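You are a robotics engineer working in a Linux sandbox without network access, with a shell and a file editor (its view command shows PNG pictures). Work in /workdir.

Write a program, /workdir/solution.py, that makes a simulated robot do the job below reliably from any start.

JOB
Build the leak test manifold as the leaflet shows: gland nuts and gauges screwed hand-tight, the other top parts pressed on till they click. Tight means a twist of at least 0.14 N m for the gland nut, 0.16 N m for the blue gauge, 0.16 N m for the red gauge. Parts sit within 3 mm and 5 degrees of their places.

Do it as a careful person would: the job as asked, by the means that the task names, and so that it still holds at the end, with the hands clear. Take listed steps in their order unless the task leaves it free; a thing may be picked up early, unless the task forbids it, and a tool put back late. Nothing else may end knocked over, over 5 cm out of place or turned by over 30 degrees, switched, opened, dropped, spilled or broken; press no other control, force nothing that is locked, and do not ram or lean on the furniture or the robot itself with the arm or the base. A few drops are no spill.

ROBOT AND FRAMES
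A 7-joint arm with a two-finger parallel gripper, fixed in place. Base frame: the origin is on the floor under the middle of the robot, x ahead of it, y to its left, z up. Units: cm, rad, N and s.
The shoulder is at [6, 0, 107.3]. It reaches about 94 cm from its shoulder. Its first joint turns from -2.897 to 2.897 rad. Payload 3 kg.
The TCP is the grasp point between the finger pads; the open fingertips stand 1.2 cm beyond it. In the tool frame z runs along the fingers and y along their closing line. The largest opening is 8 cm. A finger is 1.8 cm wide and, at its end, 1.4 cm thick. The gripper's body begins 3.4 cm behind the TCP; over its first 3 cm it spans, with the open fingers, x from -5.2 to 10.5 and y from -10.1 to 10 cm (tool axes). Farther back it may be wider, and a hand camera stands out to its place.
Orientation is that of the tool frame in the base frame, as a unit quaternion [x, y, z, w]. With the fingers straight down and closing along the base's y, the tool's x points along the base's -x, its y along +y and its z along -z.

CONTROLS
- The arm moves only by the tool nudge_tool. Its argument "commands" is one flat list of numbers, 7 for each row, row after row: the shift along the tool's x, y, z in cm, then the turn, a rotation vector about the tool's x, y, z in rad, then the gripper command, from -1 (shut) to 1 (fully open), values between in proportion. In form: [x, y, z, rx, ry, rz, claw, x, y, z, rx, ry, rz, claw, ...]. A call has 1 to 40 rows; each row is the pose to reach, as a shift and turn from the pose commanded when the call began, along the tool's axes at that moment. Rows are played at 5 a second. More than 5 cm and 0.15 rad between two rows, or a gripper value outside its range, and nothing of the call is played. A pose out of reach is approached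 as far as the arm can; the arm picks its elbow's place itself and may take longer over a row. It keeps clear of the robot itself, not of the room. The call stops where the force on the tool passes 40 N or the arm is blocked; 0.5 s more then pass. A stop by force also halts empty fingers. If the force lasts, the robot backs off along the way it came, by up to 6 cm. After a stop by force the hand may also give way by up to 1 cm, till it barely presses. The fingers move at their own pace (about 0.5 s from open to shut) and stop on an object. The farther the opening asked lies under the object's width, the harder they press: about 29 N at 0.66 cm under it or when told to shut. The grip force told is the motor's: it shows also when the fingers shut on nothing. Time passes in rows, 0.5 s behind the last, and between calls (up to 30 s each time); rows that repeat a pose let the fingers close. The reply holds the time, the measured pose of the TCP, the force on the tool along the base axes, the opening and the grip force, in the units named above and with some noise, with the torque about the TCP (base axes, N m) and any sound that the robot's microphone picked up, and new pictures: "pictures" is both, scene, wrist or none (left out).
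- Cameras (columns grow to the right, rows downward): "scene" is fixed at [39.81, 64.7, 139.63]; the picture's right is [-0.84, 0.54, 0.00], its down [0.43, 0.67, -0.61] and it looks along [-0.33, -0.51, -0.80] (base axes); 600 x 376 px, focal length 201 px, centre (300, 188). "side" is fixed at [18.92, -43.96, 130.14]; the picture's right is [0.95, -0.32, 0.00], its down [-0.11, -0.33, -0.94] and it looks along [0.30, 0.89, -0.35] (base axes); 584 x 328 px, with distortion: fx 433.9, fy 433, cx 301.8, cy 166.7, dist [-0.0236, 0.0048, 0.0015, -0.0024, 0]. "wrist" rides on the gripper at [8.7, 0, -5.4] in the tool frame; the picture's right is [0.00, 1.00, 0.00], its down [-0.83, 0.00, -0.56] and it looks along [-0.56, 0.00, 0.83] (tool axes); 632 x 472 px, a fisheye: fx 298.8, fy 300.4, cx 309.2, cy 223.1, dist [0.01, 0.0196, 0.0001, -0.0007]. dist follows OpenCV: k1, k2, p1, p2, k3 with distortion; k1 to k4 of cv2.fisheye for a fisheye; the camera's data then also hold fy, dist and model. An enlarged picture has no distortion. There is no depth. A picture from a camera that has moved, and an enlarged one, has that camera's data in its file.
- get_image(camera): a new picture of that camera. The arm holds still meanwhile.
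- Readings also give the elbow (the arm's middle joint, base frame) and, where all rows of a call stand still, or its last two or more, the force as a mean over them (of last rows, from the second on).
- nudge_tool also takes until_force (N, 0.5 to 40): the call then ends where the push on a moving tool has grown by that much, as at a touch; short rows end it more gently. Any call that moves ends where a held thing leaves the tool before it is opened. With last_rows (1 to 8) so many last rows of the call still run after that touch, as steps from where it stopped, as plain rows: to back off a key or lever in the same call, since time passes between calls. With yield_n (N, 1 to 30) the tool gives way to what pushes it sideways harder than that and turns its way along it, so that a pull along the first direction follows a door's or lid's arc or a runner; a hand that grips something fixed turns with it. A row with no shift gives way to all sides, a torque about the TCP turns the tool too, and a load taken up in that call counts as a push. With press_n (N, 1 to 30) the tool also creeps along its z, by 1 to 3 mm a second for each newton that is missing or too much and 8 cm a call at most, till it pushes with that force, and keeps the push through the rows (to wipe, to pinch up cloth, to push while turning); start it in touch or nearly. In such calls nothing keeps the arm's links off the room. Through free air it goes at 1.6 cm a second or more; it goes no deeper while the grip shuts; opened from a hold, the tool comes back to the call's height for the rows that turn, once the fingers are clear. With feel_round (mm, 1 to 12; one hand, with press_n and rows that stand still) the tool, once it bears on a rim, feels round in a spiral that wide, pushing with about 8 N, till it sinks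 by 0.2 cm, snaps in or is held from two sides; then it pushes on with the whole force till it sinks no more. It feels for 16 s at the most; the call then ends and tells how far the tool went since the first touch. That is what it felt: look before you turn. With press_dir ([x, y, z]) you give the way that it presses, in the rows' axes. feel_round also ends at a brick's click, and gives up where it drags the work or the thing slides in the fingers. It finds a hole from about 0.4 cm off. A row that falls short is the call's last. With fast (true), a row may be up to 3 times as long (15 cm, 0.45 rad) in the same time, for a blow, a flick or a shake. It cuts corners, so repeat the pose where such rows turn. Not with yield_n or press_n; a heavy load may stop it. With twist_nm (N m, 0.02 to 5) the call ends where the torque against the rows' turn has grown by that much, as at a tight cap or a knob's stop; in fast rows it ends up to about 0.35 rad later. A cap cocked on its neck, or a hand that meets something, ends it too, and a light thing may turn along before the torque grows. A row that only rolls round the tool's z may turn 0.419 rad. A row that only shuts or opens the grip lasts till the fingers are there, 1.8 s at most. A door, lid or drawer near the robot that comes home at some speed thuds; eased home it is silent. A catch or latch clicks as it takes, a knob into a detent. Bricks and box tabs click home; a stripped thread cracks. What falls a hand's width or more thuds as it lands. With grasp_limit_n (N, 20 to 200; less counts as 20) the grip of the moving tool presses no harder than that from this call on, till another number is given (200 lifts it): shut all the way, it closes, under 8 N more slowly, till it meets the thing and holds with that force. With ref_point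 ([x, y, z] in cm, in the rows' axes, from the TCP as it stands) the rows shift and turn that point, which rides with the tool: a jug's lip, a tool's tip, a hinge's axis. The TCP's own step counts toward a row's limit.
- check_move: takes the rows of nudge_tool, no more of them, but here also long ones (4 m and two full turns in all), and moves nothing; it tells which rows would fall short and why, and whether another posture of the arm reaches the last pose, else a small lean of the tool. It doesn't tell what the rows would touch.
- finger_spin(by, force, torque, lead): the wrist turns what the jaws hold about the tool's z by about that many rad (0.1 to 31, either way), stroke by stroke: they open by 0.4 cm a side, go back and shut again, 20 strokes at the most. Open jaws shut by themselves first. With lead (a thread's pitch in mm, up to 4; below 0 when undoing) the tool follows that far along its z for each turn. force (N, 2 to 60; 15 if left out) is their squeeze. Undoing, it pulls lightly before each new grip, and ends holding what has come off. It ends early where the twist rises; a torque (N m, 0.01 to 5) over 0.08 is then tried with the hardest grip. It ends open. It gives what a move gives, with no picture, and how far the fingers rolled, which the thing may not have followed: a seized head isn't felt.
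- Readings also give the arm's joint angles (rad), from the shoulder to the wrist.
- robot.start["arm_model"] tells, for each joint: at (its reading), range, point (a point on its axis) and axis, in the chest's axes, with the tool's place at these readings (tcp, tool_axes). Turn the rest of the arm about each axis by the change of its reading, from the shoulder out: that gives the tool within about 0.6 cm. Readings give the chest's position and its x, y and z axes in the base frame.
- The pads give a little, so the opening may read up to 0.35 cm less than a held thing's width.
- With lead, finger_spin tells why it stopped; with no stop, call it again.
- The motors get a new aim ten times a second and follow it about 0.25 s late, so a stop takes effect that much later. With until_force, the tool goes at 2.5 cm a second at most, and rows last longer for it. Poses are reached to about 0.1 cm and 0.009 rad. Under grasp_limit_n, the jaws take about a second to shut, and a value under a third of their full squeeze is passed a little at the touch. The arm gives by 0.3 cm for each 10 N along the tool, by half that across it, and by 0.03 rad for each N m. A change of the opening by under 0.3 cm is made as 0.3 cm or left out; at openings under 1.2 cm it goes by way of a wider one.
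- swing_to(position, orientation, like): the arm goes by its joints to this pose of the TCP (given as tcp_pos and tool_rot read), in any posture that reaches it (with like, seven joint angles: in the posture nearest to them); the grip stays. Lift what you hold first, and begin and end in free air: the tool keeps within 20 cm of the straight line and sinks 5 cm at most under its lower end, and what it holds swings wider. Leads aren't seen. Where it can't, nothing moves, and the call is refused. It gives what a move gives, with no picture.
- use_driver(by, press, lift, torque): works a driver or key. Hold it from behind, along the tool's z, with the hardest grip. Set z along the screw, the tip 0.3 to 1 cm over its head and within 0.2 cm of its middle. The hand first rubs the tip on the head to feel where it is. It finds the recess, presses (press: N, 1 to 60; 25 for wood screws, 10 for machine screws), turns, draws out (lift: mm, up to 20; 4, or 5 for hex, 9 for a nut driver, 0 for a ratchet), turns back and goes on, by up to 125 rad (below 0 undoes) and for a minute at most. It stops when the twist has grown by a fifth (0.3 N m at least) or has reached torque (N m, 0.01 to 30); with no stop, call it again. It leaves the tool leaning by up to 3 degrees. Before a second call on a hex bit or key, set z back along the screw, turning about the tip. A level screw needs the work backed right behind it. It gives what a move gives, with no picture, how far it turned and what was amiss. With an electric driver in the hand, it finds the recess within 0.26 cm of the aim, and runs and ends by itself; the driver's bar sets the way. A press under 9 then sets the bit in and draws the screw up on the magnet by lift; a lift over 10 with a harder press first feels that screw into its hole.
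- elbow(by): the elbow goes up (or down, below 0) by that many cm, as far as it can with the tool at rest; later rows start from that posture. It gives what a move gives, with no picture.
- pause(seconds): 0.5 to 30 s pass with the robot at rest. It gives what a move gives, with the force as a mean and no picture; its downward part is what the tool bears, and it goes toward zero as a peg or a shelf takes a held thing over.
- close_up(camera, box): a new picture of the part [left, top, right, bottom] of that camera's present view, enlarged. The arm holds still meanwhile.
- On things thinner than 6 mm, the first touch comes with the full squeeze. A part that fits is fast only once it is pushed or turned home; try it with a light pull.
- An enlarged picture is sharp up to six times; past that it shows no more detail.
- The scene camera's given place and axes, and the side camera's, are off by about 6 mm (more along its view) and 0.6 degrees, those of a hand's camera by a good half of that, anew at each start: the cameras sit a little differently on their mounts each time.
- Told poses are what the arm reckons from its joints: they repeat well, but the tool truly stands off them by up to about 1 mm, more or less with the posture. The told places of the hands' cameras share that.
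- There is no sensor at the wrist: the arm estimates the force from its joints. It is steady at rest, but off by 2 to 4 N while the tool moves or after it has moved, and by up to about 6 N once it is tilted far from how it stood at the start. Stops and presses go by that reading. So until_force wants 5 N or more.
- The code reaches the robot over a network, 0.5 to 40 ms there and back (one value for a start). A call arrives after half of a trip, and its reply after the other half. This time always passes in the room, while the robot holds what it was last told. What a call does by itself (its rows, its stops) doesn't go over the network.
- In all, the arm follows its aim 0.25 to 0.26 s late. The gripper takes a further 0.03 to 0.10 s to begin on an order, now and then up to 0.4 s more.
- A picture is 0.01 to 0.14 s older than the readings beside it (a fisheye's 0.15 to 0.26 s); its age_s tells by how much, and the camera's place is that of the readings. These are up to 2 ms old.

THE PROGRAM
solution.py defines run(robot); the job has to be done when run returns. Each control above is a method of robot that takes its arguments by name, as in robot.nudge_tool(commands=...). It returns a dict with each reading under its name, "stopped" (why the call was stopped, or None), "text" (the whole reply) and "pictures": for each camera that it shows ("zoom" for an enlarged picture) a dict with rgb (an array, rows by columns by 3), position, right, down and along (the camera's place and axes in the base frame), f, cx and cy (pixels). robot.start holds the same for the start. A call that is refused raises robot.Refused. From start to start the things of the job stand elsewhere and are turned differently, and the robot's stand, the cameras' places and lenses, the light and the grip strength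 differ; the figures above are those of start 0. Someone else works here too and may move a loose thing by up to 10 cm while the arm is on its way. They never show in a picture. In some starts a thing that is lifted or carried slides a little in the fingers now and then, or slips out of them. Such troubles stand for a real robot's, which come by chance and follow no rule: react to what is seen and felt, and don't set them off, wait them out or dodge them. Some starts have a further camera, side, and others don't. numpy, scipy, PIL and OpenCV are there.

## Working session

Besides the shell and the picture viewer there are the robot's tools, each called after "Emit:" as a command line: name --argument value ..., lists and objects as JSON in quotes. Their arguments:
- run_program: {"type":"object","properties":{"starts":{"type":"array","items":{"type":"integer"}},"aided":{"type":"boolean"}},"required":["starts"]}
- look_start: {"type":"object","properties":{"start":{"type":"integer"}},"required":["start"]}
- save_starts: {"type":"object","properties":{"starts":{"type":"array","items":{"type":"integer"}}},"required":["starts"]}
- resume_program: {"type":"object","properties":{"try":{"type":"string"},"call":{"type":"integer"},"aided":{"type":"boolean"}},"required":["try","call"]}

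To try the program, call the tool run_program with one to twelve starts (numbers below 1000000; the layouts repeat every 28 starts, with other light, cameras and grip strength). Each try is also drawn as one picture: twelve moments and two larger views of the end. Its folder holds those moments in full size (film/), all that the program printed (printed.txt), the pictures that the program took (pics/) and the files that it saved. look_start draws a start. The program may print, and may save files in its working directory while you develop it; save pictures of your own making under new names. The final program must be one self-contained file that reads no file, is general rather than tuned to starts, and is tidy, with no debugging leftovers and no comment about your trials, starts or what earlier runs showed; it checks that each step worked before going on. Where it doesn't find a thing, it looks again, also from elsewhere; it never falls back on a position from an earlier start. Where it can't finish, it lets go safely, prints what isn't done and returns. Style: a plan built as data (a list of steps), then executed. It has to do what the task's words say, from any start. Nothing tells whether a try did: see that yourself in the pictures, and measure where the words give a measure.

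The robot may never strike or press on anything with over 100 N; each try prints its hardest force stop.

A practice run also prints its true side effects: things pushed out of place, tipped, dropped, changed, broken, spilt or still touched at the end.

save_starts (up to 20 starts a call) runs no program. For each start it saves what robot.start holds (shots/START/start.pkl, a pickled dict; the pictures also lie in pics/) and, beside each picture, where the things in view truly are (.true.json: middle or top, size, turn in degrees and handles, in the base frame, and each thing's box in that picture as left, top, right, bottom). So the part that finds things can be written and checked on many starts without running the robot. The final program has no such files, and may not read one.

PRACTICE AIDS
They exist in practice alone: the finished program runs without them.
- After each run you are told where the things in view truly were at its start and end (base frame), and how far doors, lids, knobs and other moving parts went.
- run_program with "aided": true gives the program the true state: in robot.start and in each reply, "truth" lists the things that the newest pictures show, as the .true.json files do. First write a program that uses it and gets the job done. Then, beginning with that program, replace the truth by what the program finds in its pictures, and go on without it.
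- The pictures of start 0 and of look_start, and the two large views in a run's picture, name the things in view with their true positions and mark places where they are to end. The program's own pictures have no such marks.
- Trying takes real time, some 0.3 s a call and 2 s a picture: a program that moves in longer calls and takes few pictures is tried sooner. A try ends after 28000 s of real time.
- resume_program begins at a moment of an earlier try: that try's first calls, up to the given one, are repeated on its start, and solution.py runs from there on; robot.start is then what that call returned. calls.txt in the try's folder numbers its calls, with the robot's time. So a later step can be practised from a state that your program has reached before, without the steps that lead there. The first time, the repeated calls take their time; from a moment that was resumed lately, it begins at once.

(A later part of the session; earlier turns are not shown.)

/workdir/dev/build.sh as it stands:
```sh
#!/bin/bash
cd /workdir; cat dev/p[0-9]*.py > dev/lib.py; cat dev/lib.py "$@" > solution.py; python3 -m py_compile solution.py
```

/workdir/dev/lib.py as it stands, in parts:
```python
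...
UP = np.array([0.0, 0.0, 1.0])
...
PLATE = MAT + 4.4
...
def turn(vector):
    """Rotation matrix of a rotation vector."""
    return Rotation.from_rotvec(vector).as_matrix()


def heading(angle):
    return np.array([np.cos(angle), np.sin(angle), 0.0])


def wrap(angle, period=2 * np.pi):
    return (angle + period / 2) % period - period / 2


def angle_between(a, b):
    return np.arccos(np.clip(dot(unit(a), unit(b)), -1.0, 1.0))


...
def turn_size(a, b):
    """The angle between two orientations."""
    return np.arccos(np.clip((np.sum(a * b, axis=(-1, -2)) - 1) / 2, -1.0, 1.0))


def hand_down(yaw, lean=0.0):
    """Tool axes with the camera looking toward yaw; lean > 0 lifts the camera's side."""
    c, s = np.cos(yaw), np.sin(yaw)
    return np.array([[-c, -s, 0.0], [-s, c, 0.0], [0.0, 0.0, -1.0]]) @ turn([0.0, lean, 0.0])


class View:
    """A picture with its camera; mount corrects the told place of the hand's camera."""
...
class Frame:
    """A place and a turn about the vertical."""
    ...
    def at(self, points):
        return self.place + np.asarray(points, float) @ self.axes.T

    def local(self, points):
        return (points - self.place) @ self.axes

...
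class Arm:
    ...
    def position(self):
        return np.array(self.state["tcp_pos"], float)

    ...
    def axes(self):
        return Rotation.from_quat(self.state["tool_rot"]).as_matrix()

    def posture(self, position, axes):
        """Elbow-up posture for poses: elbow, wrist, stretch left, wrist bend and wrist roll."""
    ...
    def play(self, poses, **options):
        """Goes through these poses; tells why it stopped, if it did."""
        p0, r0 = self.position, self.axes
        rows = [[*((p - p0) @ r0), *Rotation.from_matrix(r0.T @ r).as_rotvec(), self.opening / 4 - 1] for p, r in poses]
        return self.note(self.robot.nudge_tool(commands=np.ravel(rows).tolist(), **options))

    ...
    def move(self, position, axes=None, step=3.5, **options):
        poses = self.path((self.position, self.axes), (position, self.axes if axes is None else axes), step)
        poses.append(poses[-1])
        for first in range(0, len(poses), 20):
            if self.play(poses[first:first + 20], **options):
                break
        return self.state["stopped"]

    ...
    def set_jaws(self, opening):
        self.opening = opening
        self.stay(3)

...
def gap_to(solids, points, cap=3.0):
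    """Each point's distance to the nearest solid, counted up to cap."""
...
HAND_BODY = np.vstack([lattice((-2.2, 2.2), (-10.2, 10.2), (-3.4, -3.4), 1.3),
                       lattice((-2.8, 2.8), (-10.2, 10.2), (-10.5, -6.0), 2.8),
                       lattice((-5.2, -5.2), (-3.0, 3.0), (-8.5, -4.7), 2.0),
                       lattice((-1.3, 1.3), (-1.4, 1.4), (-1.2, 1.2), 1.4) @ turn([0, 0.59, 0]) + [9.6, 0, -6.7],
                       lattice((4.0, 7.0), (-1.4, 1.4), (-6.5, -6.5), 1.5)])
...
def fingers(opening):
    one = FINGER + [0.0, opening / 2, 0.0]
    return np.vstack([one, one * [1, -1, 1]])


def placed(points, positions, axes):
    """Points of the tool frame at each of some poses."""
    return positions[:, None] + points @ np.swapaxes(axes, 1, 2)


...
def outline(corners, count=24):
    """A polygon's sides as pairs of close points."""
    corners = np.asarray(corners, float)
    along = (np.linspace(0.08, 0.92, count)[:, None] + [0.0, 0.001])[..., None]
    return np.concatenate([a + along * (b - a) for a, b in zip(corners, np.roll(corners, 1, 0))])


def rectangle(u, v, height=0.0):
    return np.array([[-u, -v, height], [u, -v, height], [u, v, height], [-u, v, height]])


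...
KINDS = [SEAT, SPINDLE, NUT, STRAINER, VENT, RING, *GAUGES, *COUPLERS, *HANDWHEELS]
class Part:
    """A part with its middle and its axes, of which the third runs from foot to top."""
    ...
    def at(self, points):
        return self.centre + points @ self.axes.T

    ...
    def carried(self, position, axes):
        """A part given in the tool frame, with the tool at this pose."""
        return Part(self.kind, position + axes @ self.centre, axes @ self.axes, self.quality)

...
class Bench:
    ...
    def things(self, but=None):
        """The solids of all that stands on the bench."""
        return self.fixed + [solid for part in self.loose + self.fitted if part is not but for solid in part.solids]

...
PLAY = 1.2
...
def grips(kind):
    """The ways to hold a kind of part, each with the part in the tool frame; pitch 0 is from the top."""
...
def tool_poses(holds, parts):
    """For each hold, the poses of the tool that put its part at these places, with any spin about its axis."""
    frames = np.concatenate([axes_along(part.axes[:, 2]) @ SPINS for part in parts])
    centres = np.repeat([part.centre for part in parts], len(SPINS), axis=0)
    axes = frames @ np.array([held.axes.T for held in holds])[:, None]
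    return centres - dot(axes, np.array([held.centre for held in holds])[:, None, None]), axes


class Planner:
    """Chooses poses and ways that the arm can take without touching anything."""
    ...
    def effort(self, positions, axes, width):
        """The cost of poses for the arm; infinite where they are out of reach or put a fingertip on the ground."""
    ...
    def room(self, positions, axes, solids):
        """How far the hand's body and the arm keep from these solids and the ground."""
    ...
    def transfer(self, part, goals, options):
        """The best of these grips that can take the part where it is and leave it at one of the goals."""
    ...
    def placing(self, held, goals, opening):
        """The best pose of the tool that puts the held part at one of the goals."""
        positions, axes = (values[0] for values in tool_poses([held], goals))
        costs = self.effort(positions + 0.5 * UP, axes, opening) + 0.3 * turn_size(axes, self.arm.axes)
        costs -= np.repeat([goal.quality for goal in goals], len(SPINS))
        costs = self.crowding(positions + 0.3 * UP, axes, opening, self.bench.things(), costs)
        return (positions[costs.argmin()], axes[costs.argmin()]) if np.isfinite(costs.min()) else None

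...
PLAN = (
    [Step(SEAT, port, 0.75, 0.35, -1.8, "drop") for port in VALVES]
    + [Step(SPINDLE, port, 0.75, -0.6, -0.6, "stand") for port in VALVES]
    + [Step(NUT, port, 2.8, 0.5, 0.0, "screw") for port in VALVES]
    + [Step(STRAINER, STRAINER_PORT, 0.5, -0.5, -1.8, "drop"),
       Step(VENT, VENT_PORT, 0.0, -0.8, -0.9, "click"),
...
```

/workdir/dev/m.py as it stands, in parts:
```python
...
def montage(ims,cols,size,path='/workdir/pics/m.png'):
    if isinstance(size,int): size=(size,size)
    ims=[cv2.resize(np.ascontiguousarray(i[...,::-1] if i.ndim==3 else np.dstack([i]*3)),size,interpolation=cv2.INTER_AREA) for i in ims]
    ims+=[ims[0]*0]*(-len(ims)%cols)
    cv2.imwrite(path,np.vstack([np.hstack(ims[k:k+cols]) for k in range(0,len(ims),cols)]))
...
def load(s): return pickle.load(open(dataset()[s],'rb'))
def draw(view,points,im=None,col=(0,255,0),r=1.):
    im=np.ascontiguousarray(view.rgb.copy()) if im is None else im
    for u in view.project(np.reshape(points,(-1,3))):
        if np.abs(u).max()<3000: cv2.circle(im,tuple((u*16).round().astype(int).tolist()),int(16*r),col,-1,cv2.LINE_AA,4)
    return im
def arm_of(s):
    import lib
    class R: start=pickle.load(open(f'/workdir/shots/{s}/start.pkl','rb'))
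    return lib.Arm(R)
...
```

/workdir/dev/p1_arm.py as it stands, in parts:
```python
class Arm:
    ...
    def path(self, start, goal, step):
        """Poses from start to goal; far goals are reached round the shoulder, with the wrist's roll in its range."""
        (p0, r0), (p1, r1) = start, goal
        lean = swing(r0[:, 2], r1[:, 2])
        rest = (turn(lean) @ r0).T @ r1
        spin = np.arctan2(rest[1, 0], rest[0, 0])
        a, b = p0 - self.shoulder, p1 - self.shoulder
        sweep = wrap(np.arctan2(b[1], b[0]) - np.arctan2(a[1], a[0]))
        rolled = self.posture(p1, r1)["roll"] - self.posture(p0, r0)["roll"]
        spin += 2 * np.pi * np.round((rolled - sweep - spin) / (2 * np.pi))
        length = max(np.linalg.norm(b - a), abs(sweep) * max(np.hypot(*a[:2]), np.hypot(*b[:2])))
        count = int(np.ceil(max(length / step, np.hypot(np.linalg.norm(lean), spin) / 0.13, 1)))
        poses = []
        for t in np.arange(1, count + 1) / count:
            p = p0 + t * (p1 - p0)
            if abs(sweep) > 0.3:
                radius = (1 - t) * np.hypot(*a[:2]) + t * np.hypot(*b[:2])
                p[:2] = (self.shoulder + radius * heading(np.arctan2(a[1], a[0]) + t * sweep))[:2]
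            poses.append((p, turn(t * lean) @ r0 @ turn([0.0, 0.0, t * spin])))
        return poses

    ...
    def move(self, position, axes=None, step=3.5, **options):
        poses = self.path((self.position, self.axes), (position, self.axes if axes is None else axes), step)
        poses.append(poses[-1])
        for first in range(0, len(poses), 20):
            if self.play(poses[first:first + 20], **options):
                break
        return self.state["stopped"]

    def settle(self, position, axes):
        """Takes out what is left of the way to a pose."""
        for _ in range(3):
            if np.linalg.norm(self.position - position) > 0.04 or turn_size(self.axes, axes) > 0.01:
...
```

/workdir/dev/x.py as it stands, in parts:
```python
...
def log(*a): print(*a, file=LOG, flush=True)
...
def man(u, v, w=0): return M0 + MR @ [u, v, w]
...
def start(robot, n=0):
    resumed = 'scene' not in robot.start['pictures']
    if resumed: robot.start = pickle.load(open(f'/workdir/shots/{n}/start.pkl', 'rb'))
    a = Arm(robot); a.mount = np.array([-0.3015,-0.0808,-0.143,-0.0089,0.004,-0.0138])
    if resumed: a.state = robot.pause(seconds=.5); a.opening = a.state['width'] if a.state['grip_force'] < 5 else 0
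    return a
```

```bash
cd /workdir && sed -i 's/MAT_HALF = (29.6, 16.0/MAT_HALF = (30.0, 16.0/' dev/p4_fit.py && dev/build.sh && cd dev && cat > t19.py <<'E'
from lib import *
from m import *
import sys,time
from multiprocessing import Pool
cv2.setNumThreads(1)
B=pickle.load(open('benches.pkl','rb')); K={k.name:k for k in KINDS}
def one(s):
    b,names=B[s]; a=arm_of(s); pl=Planner(a,b); out=[]; t0=time.time()
    for q,n in zip(b.loose,names): q.kind=K[n]
    for st in PLAN:
        c=[q for q in b.loose if q.kind is st.kind]
        if not c: out.append('NO '+st.kind.name); continue
        q=c[0]; at=lambda h:Part(st.kind,b.at(*st.port[:2],PLATE+h+st.kind.height/2),np.eye(3)); tag=''; loc=b.manifold.local(q.centre)[:2].round().astype(int).tolist(); tilt=int(np.degrees(q.tilt))
        for n in range(3):
            t=pl.transfer(q,[at(st.entry)],[g for g in grips(st.kind) if abs(g.pitch)<.01])
            if t: break
            for name,goals in (('S',pl.standing),('L',pl.lying)):
                G=goals(q); t=pl.transfer(q,G,grips(st.kind))
                if t: break
            if not t: tag+='FAIL'; break
            b.loose.remove(q); r=pl.placing(t.grip.held,G,t.grip.width+PLAY); q=t.grip.held.carried(*r); b.loose.append(q)
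            tag+='%s(%d,%d,c%.1f)'%(name,np.degrees(t.grip.pitch),np.degrees(angle_between(t.axes[:,2],-UP)),t.grip.cost)
        else: tag+='LOOP'
        if tag: out.append('%s%s/%d %s'%(st.kind.name.split()[1][:4],loc,tilt,tag))
        b.loose.remove(q); b.fitted.append(at(st.home))
    return s,'%.0fs'%(time.time()-t0),out
if __name__=='__main__':
    print([len(grips(k)) for k in KINDS])
    for r in Pool(2).imap(one,[int(x) for x in sys.argv[1:]] or list(B)): print(r[0],r[1],'; '.join(r[2]),flush=True)
E
time OMP_NUM_THREADS=1 python3 t19.py
```

```text
[2258, 3934, 2606, 3570, 4190, 2606, 3432, 3432, 5452, 5452, 2018, 2018, 2018]
0 8s vent[18, 2]/90 FAIL; gaug[22, -19]/0 S(22,22,c0.2); coup[-22, 6]/89 FAIL; coup[-5, 8]/89 FAIL; hand[4, 7]/0 S(22,21,c0.6)
1 47s spin[0, -20]/0 S(22,22,c0.2); vent[16, -11]/89 L(-90,0,c1.0)L(97,7,c1.0)L(97,7,c1.0)LOOP; coup[2, -9]/90 FAIL; coup[-8, -16]/90 L(-75,15,c0.7)L(90,0,c0.9)S(-37,52,c0.6)LOOP; hand[4, 8]/1 S(22,21,c0.6); hand[-5, 8]/1 S(22,20,c0.5)
2 16s seat[-2, -7]/0 S(22,22,c1.1); nut[17, -13]/1 S(22,23,c0.6); vent[18, 4]/90 L(-82,8,c1.0)L(82,7,c0.9)L(82,7,c0.9)LOOP; gaug[26, -21]/1 S(52,51,c0.5); coup[-18, -16]/89 S(-37,52,c0.6); coup[-20, -6]/90 L(90,0,c0.8)S(-37,52,c0.5); hand[-3, 8]/0 S(14,14,c0.5)
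4 12s nut[-24, -6]/0 S(-7,7,c0.2); vent[6, -15]/92 L(97,4,c1.1)L(97,7,c1.0)L(97,7,c1.0)LOOP; coup[-27, 2]/91 L(127,35,c1.4)S(59,30,c0.5); coup[-9, -14]/88 L(-82,5,c0.7)S(-37,52,c0.5); hand[-7, 8]/1 FAIL
5 29s spin[34, -8]/97 L(-97,0,c1.2)L(97,7,c1.2)L(97,7,c1.2)LOOP; vent[-3, -21]/89 S(-37,51,c0.9); coup[-18, -14]/89 L(-82,6,c0.7)L(90,0,c0.8)S(59,30,c0.5)LOOP; coup[-29, 0]/91 L(75,22,c1.2)S(-37,52,c0.5); hand[-10, -9]/0 S(14,14,c0.5)
6 11s seat[-27, -8]/1 S(-14,15,c0.6); vent[10, -7]/92 FAIL; ring[-21, 2]/2 S(22,21,c0.6); gaug[17, 3]/46 S(-14,31,c0.2); coup[-1, 8]/87 L(82,5,c0.9)L(90,0,c0.8)S(-37,52,c0.8)LOOP; coup[-27, 2]/90 L(127,37,c1.4)S(-37,52,c0.5)
7 8s vent[16, -4]/91 FAIL; NO red gauge; coup[-7, -8]/90 FAIL; coup[0, 8]/92 FAIL
8 12s spin[34, -7]/97 L(105,7,c1.3)S(59,30,c1.1); nut[-25, -3]/0 S(22,22,c0.5); vent[-1, 8]/87 FAIL; ring[-28, -11]/2 S(14,15,c0.6); gaug[22, 12]/89 L(-90,0,c0.8)L(90,0,c0.8)L(90,0,c0.8)LOOP; gaug[19, 3]/46 S(-22,24,c0.5); coup[-12, -23]/89 S(59,29,c0.5); coup[1, -11]/90 S(-37,53,c0.6)
9 14s spin[27, -19]/0 S(22,22,c0.3); nut[-4, 7]/1 FAIL; vent[1, 9]/89 FAIL; gaug[32, 3]/90 L(-82,7,c0.7)S(-29,60,c0.3); coup[-19, -4]/90 FAIL; coup[-7, -15]/89 S(-37,52,c0.8); hand[-5, -8]/0 S(14,15,c0.5)
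11 18s seat[22, -20]/2 S(-14,14,c0.8); spin[-22, -2]/0 S(14,15,c0.2); nut[-30, -19]/8 S(37,29,c0.8); stra[-26, -13]/0 S(29,30,c0.3); vent[26, -17]/87 L(112,25,c1.3)L(97,7,c1.0)L(97,7,c1.0)LOOP; ring[-26, -9]/1 S(22,21,c0.6); coup[-20, -22]/90 S(-37,53,c0.5); coup[-19, -15]/90 S(-37,53,c0.5); hand[-12, 7]/0 S(14,14,c0.8); hand[14, 8]/1 S(14,13,c0.5)
12 8s seat[17, 4]/1 FAIL; nut[-22, 7]/0 S(22,22,c0.7); vent[13, -7]/89 FAIL; coup[-21, -18]/89 S(-37,52,c0.5); coup[-23, 0]/88 L(105,16,c1.1)S(-45,45,c1.3)
14 15s vent[19, -21]/90 FAIL; gaug[28, 12]/90 L(-82,7,c0.7)S(-37,52,c0.4); coup[-20, -20]/90 L(-90,0,c0.8)S(-37,52,c0.8); coup[-28, -18]/90 L(90,0,c0.8)S(-45,45,c1.3); hand[26, -19]/1 S(22,23,c0.5)
17 59s seat[9, 7]/0 FAIL; nut[8, -8]/0 S(-7,8,c0.2); stra[-21, -1]/179 FAIL; vent[-6, -17]/89 L(97,7,c1.0)L(90,0,c1.0)L(90,0,c1.0)LOOP; gaug[32, 3]/89 L(-105,15,c0.9)L(82,7,c0.7)S(-37,52,c0.4)LOOP; coup[2, -15]/87 L(-82,4,c0.7)L(90,0,c0.8)S(59,30,c0.5)LOOP; coup[-21, -10]/89 L(90,0,c0.8)S(-45,45,c1.3); hand[0, 8]/0 FAIL
18 11s seat[5, 10]/11 S(-7,4,c0.6); spin[24, -20]/0 S(22,22,c0.2); vent[18, -13]/90 L(-82,7,c1.0)L(90,0,c1.0)S(59,30,c1.1)LOOP; coup[-6, 8]/87 FAIL; coup[-25, 4]/90 S(59,30,c0.5); hand[9, -22]/2 S(22,20,c0.5)
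20 13s seat[-21, 6]/1 S(14,15,c0.8); spin[-25, 0]/0 S(-14,15,c0.2); nut[-30, -9]/90 L(75,15,c0.7)L(82,7,c0.7)L(82,7,c0.7)LOOP; vent[32, 5]/90 FAIL; coup[-11, -23]/86 S(-37,49,c0.5); coup[-21, -6]/92 L(97,5,c0.9)S(-37,52,c0.5); hand[17, -22]/0 S(22,21,c0.5); hand[23, -20]/1 S(22,22,c0.5)
22 30s spin[14, 7]/1 S(-14,14,c0.6); nut[1, 7]/0 S(7,8,c0.7); vent[12, -18]/85 L(82,3,c0.9)L(82,7,c0.9)L(82,7,c0.9)LOOP; gaug[23, -15]/0 S(-14,15,c0.2); gaug[19, 5]/46 S(-14,31,c0.9); coup[-3, -16]/92 L(97,4,c1.0)L(97,7,c0.9)S(-37,52,c0.6)LOOP; coup[-23, -1]/90 L(-90,0,c0.8)S(-37,52,c0.4); hand[-2, -8]/0 S(22,23,c0.5)
26 10s spin[16, 5]/0 S(22,23,c0.3); vent[1, -15]/85 L(82,2,c1.4)L(90,0,c1.0)L(90,0,c1.0)LOOP; gaug[26, 9]/0 S(45,44,c1.5); coup[-14, -11]/89 S(-37,52,c0.8); coup[-7, -19]/91 S(-37,54,c0.8)
real	2m47.030s
user	5m18.758s
sys	0m3.426s
```

```bash
cd /workdir/dev && cat > t20.py <<'E'
from lib import *
from m import *
import sys
np.set_printoptions(precision=2,suppress=True,linewidth=200)
B=pickle.load(open('benches.pkl','rb')); K={k.name:k for k in KINDS}
def get(s,uv):
    b,names=B[s]; a=arm_of(s); pl=Planner(a,b)
    for q,n in zip(b.loose,names): q.kind=K[n]
    return a,b,pl,min(b.loose,key=lambda q:np.linalg.norm(b.manifold.local(q.centre)[:2]-uv))
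if __name__=='__main__':
  for s,uv in ((0,(22,-19)),(2,(-2,-7)),(17,(9,7)),(12,(17,4))):
    a,b,pl,q=get(s,uv); G=sorted([g for g in grips(q.kind) if abs(g.pitch)<.01],key=lambda g:g.cost)[:1]
    P,R=(x[0] for x in tool_poses([g.held for g in G],[q])); ps=a.posture(P,R)
    print(s,q.kind.name,'sh',b.manifold.local(a.shoulder).round(),'leaflet',b.manifold.local(b.leaflet.centre).round(),P[0],{k:ps[k][0].round(2) for k in('stretch','span','bend')})
    print(' cam',np.degrees(np.arctan2(*(R[:,:,0]@b.manifold.axes)[:,1::-1].T)).round())
    print(' eff',pl.effort(P,R,G[0].width)); S=b.things(q)
    print(' fin',gap_to(S,placed(fingers(G[0].width+PLAY),P,R),1.5).min(1)); print(' room',pl.room(P,R,S))
  print(a.upper,a.fore,a.fore_skew,a.hand_length,a.wrist_offset,a.ranges.T)
E
python3 t20.py
```

```text
0 blue gauge sh [ 37. -53.  19.] leaflet [ 4. 25.  8.] [39.87 15.02 87.25] {'stretch': np.float64(43.6), 'span': np.float64(28.33), 'bend': np.float64(0.43)}
 cam [ -47.  -32.  -17.   -2.   13.   28.   43.   58.   73.   88.  103.  118.  133.  148.  163.  178. -167. -152. -137. -122. -107.  -92.  -77.  -62.]
 eff [inf inf inf inf inf inf inf inf inf inf inf inf inf inf inf inf inf inf inf inf inf inf inf inf]
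 fin [1.5  1.5  1.41 1.45 1.39 1.5  1.5  1.5  1.5  1.5  1.5  1.5  1.5  1.5  1.41 1.45 1.39 1.5  1.5  1.5  1.5  1.5  1.5  1.5 ]
 room [2. 2. 2. 2. 2. 2. 2. 2. 2. 2. 2. 2. 2. 2. 2. 2. 2. 2. 2. 2. 2. 2. 2. 2.]
2 valve seat sh [ 42. -38.  19.] leaflet [-6. 23.  8.] [37.68 43.89 85.25] {'stretch': np.float64(26.61), 'span': np.float64(45.33), 'bend': np.float64(0.55)}
 cam [-165. -150. -135. -120. -105.  -90.  -75.  -60.  -45.  -30.  -15.   -0.   15.   30.   45.   60.   75.   90.  105.  120.  135.  150.  165.  180.]
 eff [inf inf inf inf inf inf inf inf inf inf inf inf inf inf inf inf inf inf inf inf inf inf inf inf]
 fin [-1.85 -1.8  -1.47 -0.95 -0.52  0.04 -0.53 -0.95 -1.46 -1.79 -1.85 -1.76 -1.85 -1.8  -1.47 -0.95 -0.52  0.04 -0.53 -0.95 -1.46 -1.79 -1.85 -1.76]
 room [-0.29  0.05 -0.69 -0.46 -0.68  0.04  0.04 -0.59 -0.45 -0.29 -0.46 -0.6  -0.29  0.05 -0.69 -0.46 -0.68  0.04  0.04 -0.59 -0.45 -0.29 -0.46 -0.6 ]
17 valve seat sh [ -9. -65.  19.] leaflet [ 7. 23.  8.] [69.63 38.37 85.25] {'stretch': np.float64(6.46), 'span': np.float64(65.48), 'bend': np.float64(0.95)}
 cam [ 158.  173. -172. -157. -142. -127. -112.  -97.  -82.  -67.  -52.  -37.  -22.   -7.    8.   23.   38.   53.   68.   83.   98.  113.  128.  143.]
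 eff [inf inf inf inf inf inf inf inf inf inf inf inf inf inf inf inf inf inf inf inf inf inf inf inf]
 fin [-1.86 -1.88 -1.86 -1.87 -1.71 -1.26 -0.78 -0.33 -0.37 -0.92 -1.3  -1.73 -1.86 -1.88 -1.86 -1.87 -1.71 -1.26 -0.78 -0.33 -0.37 -0.92 -1.3  -1.73]
 room [-0.6  -0.66 -0.69 -0.52 -0.05 -0.22 -0.02 -0.01 -0.36 -0.35 -0.36  0.02 -0.6  -0.66 -0.69 -0.52 -0.05 -0.22 -0.02 -0.01 -0.36 -0.35 -0.36  0.02]
12 valve seat sh [ 32. -60.  19.] leaflet [-7. 24.  8.] [ 62.93 -33.89  85.25] {'stretch': np.float64(15.02), 'span': np.float64(56.91), 'bend': np.float64(0.71)}
 cam [ 129.  144.  159.  174. -171. -156. -141. -126. -111.  -96.  -81.  -66.  -51.  -36.  -21.   -6.    9.   24.   39.   54.   69.   84.   99.  114.]
 eff [inf inf inf inf inf inf inf inf inf inf inf inf inf inf inf inf inf inf inf inf inf inf inf inf]
 fin [-0.53 -0.53 -0.51  0.11  0.08 -0.37 -0.47 -0.48 -0.57 -0.53 -0.56 -0.55 -0.53 -0.53 -0.51  0.11  0.08 -0.37 -0.47 -0.48 -0.57 -0.53 -0.56 -0.55]
 room [-0.62 -0.6  -0.06 -0.07  0.02 -0.08  0.05 -0.71 -0.72 -0.72 -0.72 -0.48 -0.62 -0.6  -0.06 -0.07  0.02 -0.08 -0.04 -0.71 -0.72 -0.72 -0.72 -0.48]
32.65814446657985 39.27572787358625 0.21159503694017182 20.695616 8.80181139671971 [[-2.86 -1.73 -2.86  0.1  -2.86 -0.58 -3.65]
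 [ 2.86  1.73  2.86  3.04  2.86  3.12  2.08]]
```

```bash
cd /workdir && cat > dev/e6.py <<'E'
def chk(a, tag, poses):
    p0, r0 = a.position, a.axes
    rows = [[*((p - p0) @ r0), *Rotation.from_matrix(r0.T @ r).as_rotvec(), 1] for p, r in poses]
    r = a.robot.check_move(commands=np.ravel(rows).tolist()); log(tag, r['text'][:500])
def show(a, tag):
    ps = a.posture(a.position, a.axes); log(tag, a.state['stopped'], np.round(a.state['joint angles'], 2), {k: round(float(ps[k]), 2) for k in ('span', 'bend', 'roll')}, 'elbow', a.state['elbow'], ps['elbow'].round())
def run(robot):
    a = start(robot); a.move(np.r_[a.position[:2], 118]); rad = np.arctan2(37, 53)
    p = man(0, -8, 12); a.move(p, hand_down(rad)); show(a, 'home')
    for sgn in (1, -1):
        a.move(p, hand_down(rad)); a.move(p, hand_down(rad + sgn * 2.4)); show(a, 'turned')
        for k in range(1, 9):
            R = hand_down(rad + sgn * (2.4 + .12 * k)); a.play([(p, R)] * 2) if turn_size(a.axes, R) < .149 else None
            show(a, 'roll %.2f err %.3f' % (sgn * (2.4 + .12 * k), turn_size(a.axes, R)))
            if turn_size(a.axes, R) > .03: log(a.state['text'][:400]); break
        for k in range(3): a.play([(p, turn(-sgn * UP * .13 * j) @ a.axes) for j in range(1, 4)])
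    a.move(p, hand_down(rad))
    for r in (40, 36, 33, 30, 27, 24, 21):
        q = np.r_[(a.shoulder + r * heading(0.3))[:2], 91.]
        a.move(q, hand_down(.3 + 1.5)); show(a, 'radius %d err %.2f' % (r, np.linalg.norm(a.position - q)))
    a.move(np.r_[a.position[:2], 100]); a.move(p, hand_down(rad)); a.set_jaws(0)
    for lean in (0, 50, 56, 62, -30, -36, -42):
        R = hand_down(-1.572, np.radians(lean)); q = man(-9 if lean > 0 else -6, 0, 9)
        a.move(q, R); pts = placed(np.vstack([HAND_BODY, fingers(0)]), np.zeros((1, 3)), R[None])[0]
        q[2] = PLATE - pts[:, 2].min(); a.move(q + 1.2 * UP, R); a.move(q - 1.5 * UP, R, step=.1, until_force=6)
        log('lean', lean, 'expected z %.2f got %.2f' % (q[2], a.position[2]), a.state['ft_force'], a.state['ft_torque'], (a.state['stopped'] or '')[:50]); show(a, '')
        a.move(a.position + 5 * UP)
E
dev/build.sh dev/x.py dev/e6.py
```

```text
(no output)
```

Emit:
run_program --starts '[0]' --aided true

```text
start 0: the program crashed; ended at 45 s after 32 calls; force stops 0; side effects: none; picture: runs/018_start0/film.png
truly, at the start (base frame, cm): valve seat middle [39.3, 29.7, 84.8], turned -33.0 degrees; valve spindle middle [41.4, 23.0, 85.9], turned -52.0 degrees; valve seat middle [42.2, 40.1, 84.8], turned 101.0 degrees; valve spindle middle [43.2, 30.3, 85.9], turned -176.0 degrees; valve seat middle [38.9, 35.5, 84.8], turned -112.0 degrees; valve spindle middle [41.0, 51.4, 85.9], turned 91.0 degrees; gauze strainer middle [46.7, 46.5, 85.3], turned 13.0 degrees; gland nut middle [47.8, 29.8, 84.9], turned -47.0 degrees; gland nut middle [47.0, 55.0, 84.9], turned -91.0 degrees; gland nut middle [46.2, 22.5, 84.9], turned -120.0 degrees; sight ring middle [47.3, 62.5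, 84.9], turned -175.0 degrees; safety vent middle [61.3, 19.2, 84.9], turned 47.0 degrees; blue gauge middle [40.0, 14.7, 86.4], turned 130.0 degrees; red gauge middle [59.8, 7.2, 86.4], turned -16.0 degrees; blue coupler middle [65.4, 58.5, 85.4], turned -47.0 degrees; red coupler middle [67.7, 42.2, 85.6], turned 48.0 degrees
truly, at the end (base frame, cm): valve seat middle [39.3, 29.7, 84.8], turned -33.0 degrees; valve spindle middle [41.4, 23.0, 85.9], turned -52.0 degrees; valve seat middle [42.2, 40.1, 84.8], turned 101.0 degrees; valve spindle middle [43.2, 30.3, 85.9], turned -176.0 degrees; valve seat middle [38.9, 35.5, 84.8], turned -112.0 degrees; valve spindle middle [41.0, 51.4, 85.9], turned 91.0 degrees; gauze strainer middle [46.7, 46.5, 85.3], turned 13.0 degrees; gland nut middle [47.8, 29.8, 84.9], turned -47.0 degrees; gland nut middle [47.0, 55.0, 84.9], turned -91.0 degrees; gland nut middle [46.2, 22.5, 84.9], turned -120.0 degrees; sight ring middle [47.3, 62.5, 84.9], turned -175.0 degrees; safety vent middle [61.3, 19.2, 84.9], turned 47.0 degrees; blue gauge middle [40.0, 14.7, 86.4], turned 130.0 degrees; red gauge middle [59.8, 7.2, 86.4], turned -16.0 degrees; blue coupler middle [65.4, 58.5, 85.4], turned -47.0 degrees; red coupler middle [67.7, 42.2, 85.6], turned 48.0 degrees
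Traceback (most recent call last):
  File "solution.py", line 1207, in run
    a.move(q, hand_down(.3 + 1.5)); show(a, 'radius %d err %.2f' % (r, np.linalg.norm(a.position - q)))
    ~~~~~~^^^^^^^^^^^^^^^^^^^^^^^^
  File "solution.py", line 243, in move
    if self.play(poses[first:first + 20], **options):
       ~~~~~~~~~^^^^^^^^^^^^^^^^^^^^^^^^^^^^^^^^^^^^
  File "solution.py", line 234, in play
    return self.note(self.robot.nudge_tool(commands=np.ravel(rows).tolist(), **options))
                     ~~~~~~~~~~~~~~~~~~~~~^^^^^^^^^^^^^^^^^^^^^^^^^^^^^^^^^^^^^^^^^^^^^
Refused: row 1 steps farther than a row can; nothing moved
```

```bash
cd /workdir && cat runs/018_start0/log.txt | cut -c1-600
```

```text
home None [ 0.8   0.18 -0.13  2.01  0.03  0.95  0.05] {'span': 51.7, 'bend': 0.95, 'roll': 0.07} elbow [16.29, 9.2, 136.92] [ 17.   9. 137.]
turned None [ 0.65  0.18  0.03  2.02 -0.01  0.94 -2.32] {'span': 51.51, 'bend': 0.94, 'roll': -2.33} elbow [16.79, 8.61, 136.91] [ 17.   9. 137.]
roll 2.52 err 0.006 None [ 0.64  0.18  0.04  2.01 -0.01  0.95 -2.44] {'span': 51.75, 'bend': 0.95, 'roll': -2.44} elbow [16.91, 8.62, 136.91] [ 17.   9. 137.]
roll 2.64 err 0.009 None [ 0.63  0.18  0.06  2.02 -0.01  0.94 -2.56] {'span': 51.46, 'bend': 0.93, 'roll': -2.57} elbow [16.8, 8.5, 136.89] [ 17.   9. 137.]
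roll 2.76 err 0.006 None [ 0.62  0.18  0.07  2.01 -0.02  0.95 -2.67] {'span': 51.71, 'bend': 0.95, 'roll': -2.68} elbow [16.99, 8.49, 136.91] [ 17.   9. 137.]
roll 2.88 err 0.005 None [ 0.61  0.18  0.08  2.01 -0.02  0.95 -2.79] {'span': 51.71, 'bend': 0.95, 'roll': -2.8} elbow [16.99, 8.4, 136.92] [ 17.   9. 137.]
roll 3.00 err 0.002 None [ 0.6   0.18  0.09  2.02 -0.02  0.94 -2.91] {'span': 51.58, 'bend': 0.94, 'roll': -2.92} elbow [16.99, 8.4, 136.92] [ 17.   9. 137.]
roll 3.12 err 0.002 None [ 0.58  0.18  0.1   2.02 -0.02  0.94 -3.03] {'span': 51.62, 'bend': 0.94, 'roll': -3.04} elbow [17.02, 8.29, 136.91] [ 17.   9. 137.]
roll 3.24 err 0.006 None [ 0.57  0.18  0.12  2.02 -0.02  0.94 -3.15] {'span': 51.68, 'bend': 0.94, 'roll': -3.17} elbow [17.11, 8.31, 136.91] [ 17.   9. 137.]
roll 3.36 err 0.009 None [ 0.56  0.18  0.13  2.02 -0.03  0.94 -3.26] {'span': 51.58, 'bend': 0.95, 'roll': -3.28} elbow [16.99, 8.19, 136.91] [ 17.   9. 137.]
turned None [-0.13  0.27  0.86  2.01 -0.24  0.96 -3.64] {'span': 51.59, 'bend': 0.94, 'roll': -3.81} elbow [20.31, 4.5, 136.29] [ 17.   9. 137.]
roll -2.52 err 0.010 None [-0.11  0.26  0.83  2.01 -0.24  0.96 -3.52] {'span': 51.58, 'bend': 0.94, 'roll': -3.68} elbow [20.12, 4.6, 136.38] [ 17.   9. 137.]
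roll -2.64 err 0.005 None [-0.09  0.26  0.82  2.01 -0.23  0.97 -3.41] {'span': 51.61, 'bend': 0.95, 'roll': -3.57} elbow [20.01, 4.79, 136.4] [ 17.   9. 137.]
roll -2.76 err 0.009 None [-0.08  0.26  0.8   2.   -0.22  0.97 -3.3 ] {'span': 51.84, 'bend': 0.95, 'roll': -3.46} elbow [20.2, 4.81, 136.31] [ 17.   9. 137.]
roll -2.88 err 0.004 None [-0.07  0.25  0.79  2.02 -0.22  0.96 -3.18] {'span': 51.51, 'bend': 0.94, 'roll': -3.33} elbow [19.71, 4.99, 136.5] [ 17.   9. 137.]
roll -3.00 err 0.004 None [-0.05  0.25  0.77  2.01 -0.22  0.96 -3.06] {'span': 51.58, 'bend': 0.94, 'roll': -3.2} elbow [19.83, 5.1, 136.5] [ 17.   9. 137.]
roll -3.12 err 0.006 None [-0.04  0.25  0.76  2.01 -0.2   0.97 -2.95] {'span': 51.77, 'bend': 0.95, 'roll': -3.09} elbow [19.71, 5.21, 136.51] [ 17.   9. 137.]
roll -3.24 err 0.010 None [-0.02  0.24  0.74  2.02 -0.2   0.95 -2.83] {'span': 51.46, 'bend': 0.93, 'roll': -2.96} elbow [19.49, 5.29, 136.6] [ 17.   9. 137.]
roll -3.36 err 0.005 None [-0.01  0.24  0.73  2.01 -0.2   0.96 -2.72] {'span': 51.73, 'bend': 0.95, 'roll': -2.85} elbow [19.59, 5.43, 136.5] [ 17.   9. 137.]
```

```bash
cd /workdir && tail -5 runs/018_start0/calls.txt | cut -c1-700; ls runs/018_start0
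```

```text
27 40.9 s nudge_tool
28 42.0 s nudge_tool
29 43.1 s nudge_tool
30 44.6 s nudge_tool
31 45.4 s nudge_tool
calls.txt
film
film.png
log.txt
pics
printed.txt
solution.py
```

```bash
cd /workdir && python3 - <<'E'
p='/workdir/dev/p1_arm.py'; s=open(p).read()
s=s.replace('''        rolled = self.posture(p1, r1)["roll"] - self.posture(p0, r0)["roll"]
        spin += 2 * np.pi * np.round((rolled - sweep - spin) / (2 * np.pi))
''','''        roll, reading = self.posture(p0, r0)["roll"], self.state["joint angles"][6]
        if abs(wrap(roll - reading)) < 0.8:
            roll = reading + wrap(roll - reading)
        if turn_size(r0, r1) > 0.3 or abs(sweep) > 0.3:
            spin += 2 * np.pi * np.round((self.posture(p1, r1)["roll"] - roll - sweep - spin) / (2 * np.pi))
''')
s=s.replace('''        for first in range(0, len(poses), 20):
            if self.play(poses[first:first + 20], **options):
                break
        return self.state["stopped"]
''','''        for first in range(0, len(poses), 20):
            if self.play(poses[first:first + 20], **options):
                return self.state["stopped"]
            p, r = poses[first:first + 20][-1]
            if np.linalg.norm(self.position - p) > 1.2 or turn_size(self.axes, r) > 0.04:
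                return "the arm fell short"
        return None
''')
s=s.replace("np.hypot(np.linalg.norm(lean), spin) / 0.13","np.hypot(np.linalg.norm(lean), spin) / 0.105")
s=s.replace("range(0, len(poses), 20)","range(0, len(poses), 28)").replace("first:first + 20","first:first + 28")
open(p,'w').write(s)
p='/workdir/dev/e6.py'; s=open(p).read()
a=s.index("    for sgn in (1, -1):"); b=s.index("    for r in (40")
s=s[:a]+'''    for y0, sgn in ((3.5, 1), (-1.8, -1)):
        a.move(p, hand_down(rad + sgn * 1.5)); a.move(p, hand_down(rad + y0)); show(a, 'turned')
        for k in range(1, 8):
            R = hand_down(rad + y0 + sgn * .1 * k); a.play([(p, R)] * 2)
            show(a, 'roll %.2f err %.3f %.2f' % (y0 + sgn * .1 * k, turn_size(a.axes, R), np.linalg.norm(a.position - p)))
            if turn_size(a.axes, R) > .03: log(a.state['text'][:400]); break
        a.play([(p, turn(-sgn * UP * .13 * j) @ a.axes) for j in range(1, 12)])
    a.move(p, hand_down(rad))
'''+s[b:]
open(p,'w').write(s)
E
dev/build.sh dev/x.py dev/e6.py
```

```text
(no output)
```

Emit:
run_program --starts '[0]' --aided true

```text
start 0: the program ran to its end; ended at 136 s after 65 calls; force stops 0; side effects: none; picture: runs/019_start0/film.png
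truly, at the start (base frame, cm): valve seat middle [39.3, 29.7, 84.8], turned -33.0 degrees; valve spindle middle [41.4, 23.0, 85.9], turned -52.0 degrees; valve seat middle [42.2, 40.1, 84.8], turned 101.0 degrees; valve spindle middle [43.2, 30.3, 85.9], turned -176.0 degrees; valve seat middle [38.9, 35.5, 84.8], turned -112.0 degrees; valve spindle middle [41.0, 51.4, 85.9], turned 91.0 degrees; gauze strainer middle [46.7, 46.5, 85.3], turned 13.0 degrees; gland nut middle [47.8, 29.8, 84.9], turned -47.0 degrees; gland nut middle [47.0, 55.0, 84.9], turned -91.0 degrees; gland nut middle [46.2, 22.5, 84.9], turned -120.0 degrees; sight ring middle [47.3, 62.5, 84.9], turned -175.0 degrees; safety vent middle [61.3, 19.2, 84.9], turned 47.0 degrees; blue gauge middle [40.0, 14.7, 86.4], turned 130.0 degrees; red gauge middle [59.8, 7.2, 86.4], turned -16.0 degrees; blue coupler middle [65.4, 58.5, 85.4], turned -47.0 degrees; red coupler middle [67.7, 42.2, 85.6], turned 48.0 degrees
truly, at the end (base frame, cm): valve seat middle [39.3, 29.7, 84.8], turned -33.0 degrees; valve spindle middle [41.4, 23.0, 85.9], turned -52.0 degrees; valve seat middle [42.2, 40.1, 84.8], turned 101.0 degrees; valve spindle middle [43.2, 30.3, 85.9], turned -176.0 degrees; valve seat middle [38.9, 35.5, 84.8], turned -112.0 degrees; valve spindle middle [41.0, 51.4, 85.9], turned 91.0 degrees; gauze strainer middle [46.7, 46.5, 85.3], turned 13.0 degrees; gland nut middle [47.8, 29.8, 84.9], turned -47.0 degrees; gland nut middle [47.0, 55.0, 84.9], turned -91.0 degrees; gland nut middle [46.2, 22.5, 84.9], turned -120.0 degrees; sight ring middle [47.3, 62.5, 84.9], turned -175.0 degrees; safety vent middle [61.3, 19.2, 84.9], turned 47.0 degrees; blue gauge middle [40.0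, 14.7, 86.4], turned 130.0 degrees; red gauge middle [59.8, 7.2, 86.4], turned -16.0 degrees; blue coupler middle [65.4, 58.5, 85.4], turned -47.0 degrees; red coupler middle [67.7, 42.2, 85.6], turned 48.0 degrees
```

```bash
cd /workdir && cat runs/019_start0/log.txt | cut -c1-420
```

```text
home None [ 0.8   0.18 -0.13  2.01  0.03  0.95  0.06] {'span': 51.7, 'bend': 0.95, 'roll': 0.08} elbow [16.29, 9.2, 136.92] [ 17.   9. 137.]
turned None [ 0.56  0.18  0.13  2.02 -0.02  0.94 -3.41] {'span': 51.64, 'bend': 0.94, 'roll': -3.43} elbow [17.09, 8.19, 136.89] [ 17.   9. 137.]
roll 3.60 err 0.003 0.04 None [ 0.55  0.18  0.14  2.02 -0.03  0.94 -3.51] {'span': 51.64, 'bend': 0.94, 'roll': -3.53} elbow [17.2, 8.21, 136.91] [ 17.   9. 137.]
roll 3.70 err 0.006 0.09 None [ 0.55  0.18  0.15  2.02 -0.04  0.94 -3.6 ] {'span': 51.54, 'bend': 0.94, 'roll': -3.62} elbow [17.11, 8.1, 136.92] [ 17.   9. 137.]
roll 3.80 err 0.008 0.01 None [ 0.19  0.21  0.52  2.01 -0.13  0.96 -3.64] {'span': 51.81, 'bend': 0.96, 'roll': -3.73} elbow [18.6, 6.6, 136.71] [ 17.   9. 137.]
roll 3.90 err 0.005 0.04 None [-0.18  0.28  0.91  2.01 -0.27  0.96 -3.64] {'span': 51.56, 'bend': 0.94, 'roll': -3.82} elbow [20.71, 4.0, 136.2] [ 17.   9. 137.]
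roll 4.00 err 0.005 0.05 None [-0.36  0.39  1.13  2.   -0.42  1.02 -3.63] {'span': 51.68, 'bend': 0.95, 'roll': -3.92} elbow [23.02, 1.58, 135.11] [ 17.   9. 137.]
roll 4.10 err 0.006 0.05 None [-0.47  0.52  1.28  1.99 -0.57  1.06 -3.64] {'span': 51.61, 'bend': 0.94, 'roll': 2.25} elbow [25.51, -1.08, 133.53] [ 17.   9. 137.]
roll 4.20 err 0.003 0.03 None [-0.53  0.68  1.39  1.97 -0.74  1.16 -3.64] {'span': 51.67, 'bend': 0.95, 'roll': 2.16} elbow [28.11, -3.49, 131.11] [ 17.   9. 137.]
turned None [ 0.21  0.2   0.5   2.02 -0.12  0.95  1.96] {'span': 51.57, 'bend': 0.94, 'roll': 1.88} elbow [18.41, 6.61, 136.8] [ 17.   9. 137.]
roll -1.90 err 0.004 0.04 None [ 0.22  0.2   0.49  2.01 -0.12  0.95  2.05] {'span': 51.63, 'bend': 0.95, 'roll': 1.97} elbow [18.4, 6.7, 136.8] [ 17.   9. 137.]
roll -2.00 err 0.004 0.07 None [ 0.7   0.18 -0.01  2.01  0.    0.95  2.08] {'span': 51.71, 'bend': 0.95, 'roll': 2.08} elbow [16.72, 8.81, 136.9] [ 17.   9. 137.]
roll -2.10 err 0.006 0.07 None [ 1.25  0.22 -0.6   2.01  0.15  0.95  2.07] {'span': 51.62, 'bend': 0.94, 'roll': 2.17} elbow [14.59, 11.4, 136.69] [ 17.   9. 137.]
roll -2.20 err 0.000 0.09 None [ 1.6   0.31 -0.97  2.01  0.31  0.98  2.07] {'span': 51.59, 'bend': 0.94, 'roll': 2.28} elbow [12.41, 14.21, 136.0] [ 17.   9. 137.]
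roll -2.30 err 0.002 0.06 None [ 1.75  0.42 -1.16  2.    0.45  1.02  2.07] {'span': 51.68, 'bend': 0.95, 'roll': -3.91} elbow [10.6, 16.9, 134.88] [ 17.   9. 137.]
roll -2.40 err 0.006 0.05 None [ 1.85  0.55 -1.3   1.98  0.6   1.08  2.07] {'span': 51.69, 'bend': 0.95, 'roll': -3.8} elbow [8.51, 19.9, 133.0] [ 17.   9. 137.]
roll -2.50 err 0.006 0.04 None [ 1.9   0.7  -1.41  1.96  0.77  1.18  2.07] {'span': 51.66, 'bend': 0.95, 'roll': -3.71} elbow [6.8, 23.01, 130.5] [ 17.   9. 137.]
radius 40 err 0.06 None [ 1.38 -0.32 -1.16  2.7  -0.51  0.63 -1.13] {'span': 31.37, 'bend': 0.56, 'roll': -1.5} elbow [12.18, -8.01, 138.39] [  9.   1. 140.]
radius 36 err 0.03 None [ 1.21 -0.44 -1.03  2.81 -0.64  0.66 -1.05] {'span': 27.51, 'bend': 0.55, 'roll': -1.49} elbow [9.29, -11.4, 137.72] [  6.  -0. 140.]
radius 33 err 0.10 None [ 1.13 -0.54 -0.98  2.89 -0.71  0.71 -1.  ] {'span': 24.69, 'bend': 0.56, 'roll': -1.51} elbow [6.89, -14.1, 136.7] [  3.  -1. 140.]
radius 30 err 0.05 None [ 1.01 -0.64 -0.91  2.98 -0.76  0.76 -0.98] {'span': 21.69, 'bend': 0.59, 'roll': -1.49} elbow [3.59, -16.1, 135.6] [ -0.  -2. 139.]
radius 27 err 0.03 None [ 1.1  -0.96 -1.1   3.03 -1.04  1.01 -0.81] {'span': 18.69, 'bend': 0.62, 'roll': -1.5} elbow [1.79, -24.51, 128.5] [ -4.  -3. 138.]
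radius 24 err 3.02 None [ 1.1  -0.96 -1.1   3.03 -1.04  1.01 -0.81] {'span': 18.73, 'bend': 0.62, 'roll': -1.5} elbow [1.79, -24.51, 128.5] [ -4.  -3. 138.]
radius 21 err 6.02 None [ 1.1  -0.96 -1.1   3.03 -1.04  1.01 -0.81] {'span': 18.73, 'bend': 0.62, 'roll': -1.5} elbow [1.79, -24.51, 128.5] [ -4.  -3. 138.]
lean 0 expected z 89.75 got 89.68 [-0.1, -1.5, 0.7] [0.14, -0.03, -0.03] stopped in row 18: the force on the tool changed b
 stopped in row 18: the force on the tool changed by as much as was asked; the commanded pose now lies on the row's line, as far along as the tool got [ 1.5   1.   -1.1   1.59  0.96  1.17  1.76] {'span': 59.86, 'bend': 0.88, 'roll': 2.25} elbow [15.51, 28.0, 121.09] [ 25.  16. 128.]
lean 50 expected z 90.03 got 89.97 [0.2, -4.0, 3.2] [0.34, 0.29, 0.12] stopped in row 17: the force on the tool changed b
 stopped in row 17: the force on the tool changed by as much as was asked; the commanded pose now lies on the row's line, as far along as the tool got [ 1.28  0.76 -0.81  1.82  1.76  1.06  1.06] {'span': 56.22, 'bend': 0.68, 'roll': 1.07} elbow [19.1, 23.09, 126.21] [ 26.  14. 129.]
lean 56 expected z 90.28 got 90.34 [-0.1, -4.3, -0.7] [0.63, 0.25, 0.03] stopped in row 14: the force on the tool changed b
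 stopped in row 14: the force on the tool changed by as much as was asked; the commanded pose now lies on the row's line, as far along as the tool got [ 1.24  0.75 -0.78  1.84  1.86  1.11  0.98] {'span': 56.08, 'bend': 0.75, 'roll': 0.95} elbow [19.92, 22.51, 126.5] [ 26.  14. 129.]
lean 62 expected z 90.98 got 90.94 [-0.4, -2.8, 0.7] [0.42, 0.37, 0.04] stopped in row 16: the force on the tool changed b
 stopped in row 16: the force on the tool changed by as much as was asked; the commanded pose now lies on the row's line, as far along as the tool got [ 1.2   0.73 -0.75  1.85  1.92  1.17  0.92] {'span': 55.88, 'bend': 0.83, 'roll': 0.86} elbow [20.51, 21.8, 126.8] [ 26.  13. 129.]
lean -30 expected z 90.05 got 89.99 [-1.1, 0.5, 1.5] [-0.25, -0.16, 0.17] stopped in row 17: the force on the tool changed b
 stopped in row 17: the force on the tool changed by as much as was asked; the commanded pose now lies on the row's line, as far along as the tool got [ 0.3   1.06  0.85  1.13 -0.99  1.72 -3.6 ] {'span': 67.41, 'bend': 1.48, 'roll': -3.83} elbow [32.97, 14.91, 118.1] [ 27.  21. 122.]
lean -36 expected z 90.46 got 90.01 [-2.8, -0.6, 1.0] [-0.24, -0.27, 0.22] stopped in row 21: the force on the tool changed b
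 stopped in row 21: the force on the tool changed by as much as was asked; the commanded pose now lies on the row's line, as far along as the tool got [ 0.28  1.28  1.18  0.97 -1.37  2.   -3.59] {'span': 69.03, 'bend': 1.63, 'roll': -3.83} elbow [33.8, 16.11, 113.19] [ 27.  22. 119.]
lean -42 expected z 91.60 got 90.20 [-2.2, 0.0, 1.2] [-0.15, -0.25, 0.16] 
 None [ 0.39  1.37  1.24  0.8  -1.53  2.15 -3.65] {'span': 70.46, 'bend': 1.78, 'roll': -3.84} elbow [32.11, 19.21, 111.1] [ 27.  23. 116.]
```

```bash
cd /workdir
cd dev && rm -f ../pics/m.png && cat > t21.py <<'E'
from lib import *
from m import *
C=pickle.load(open('calib.pkl','rb'))
s=0; d=load(s); m,p,yaw=C[s]; F=Frame(p,yaw); ims=[]
for v in d['views']:
    if v['tag']=='manifold' or v['tag']=='close' and v['of']['name'] in('safety vent','red coupler'):
        V=View(v['pic'],m); im=draw(V,F.at(outline(rectangle(15.2,5.9,-3.4),60)[:,0]),r=.7); draw(V,F.at(outline(rectangle(13.07,5.2,0),60)[:,0]),im,(255,0,255),.7); ims.append(im)
montage(ims,3,632)
E
python3 t21.py
```

```text
(no output)
```

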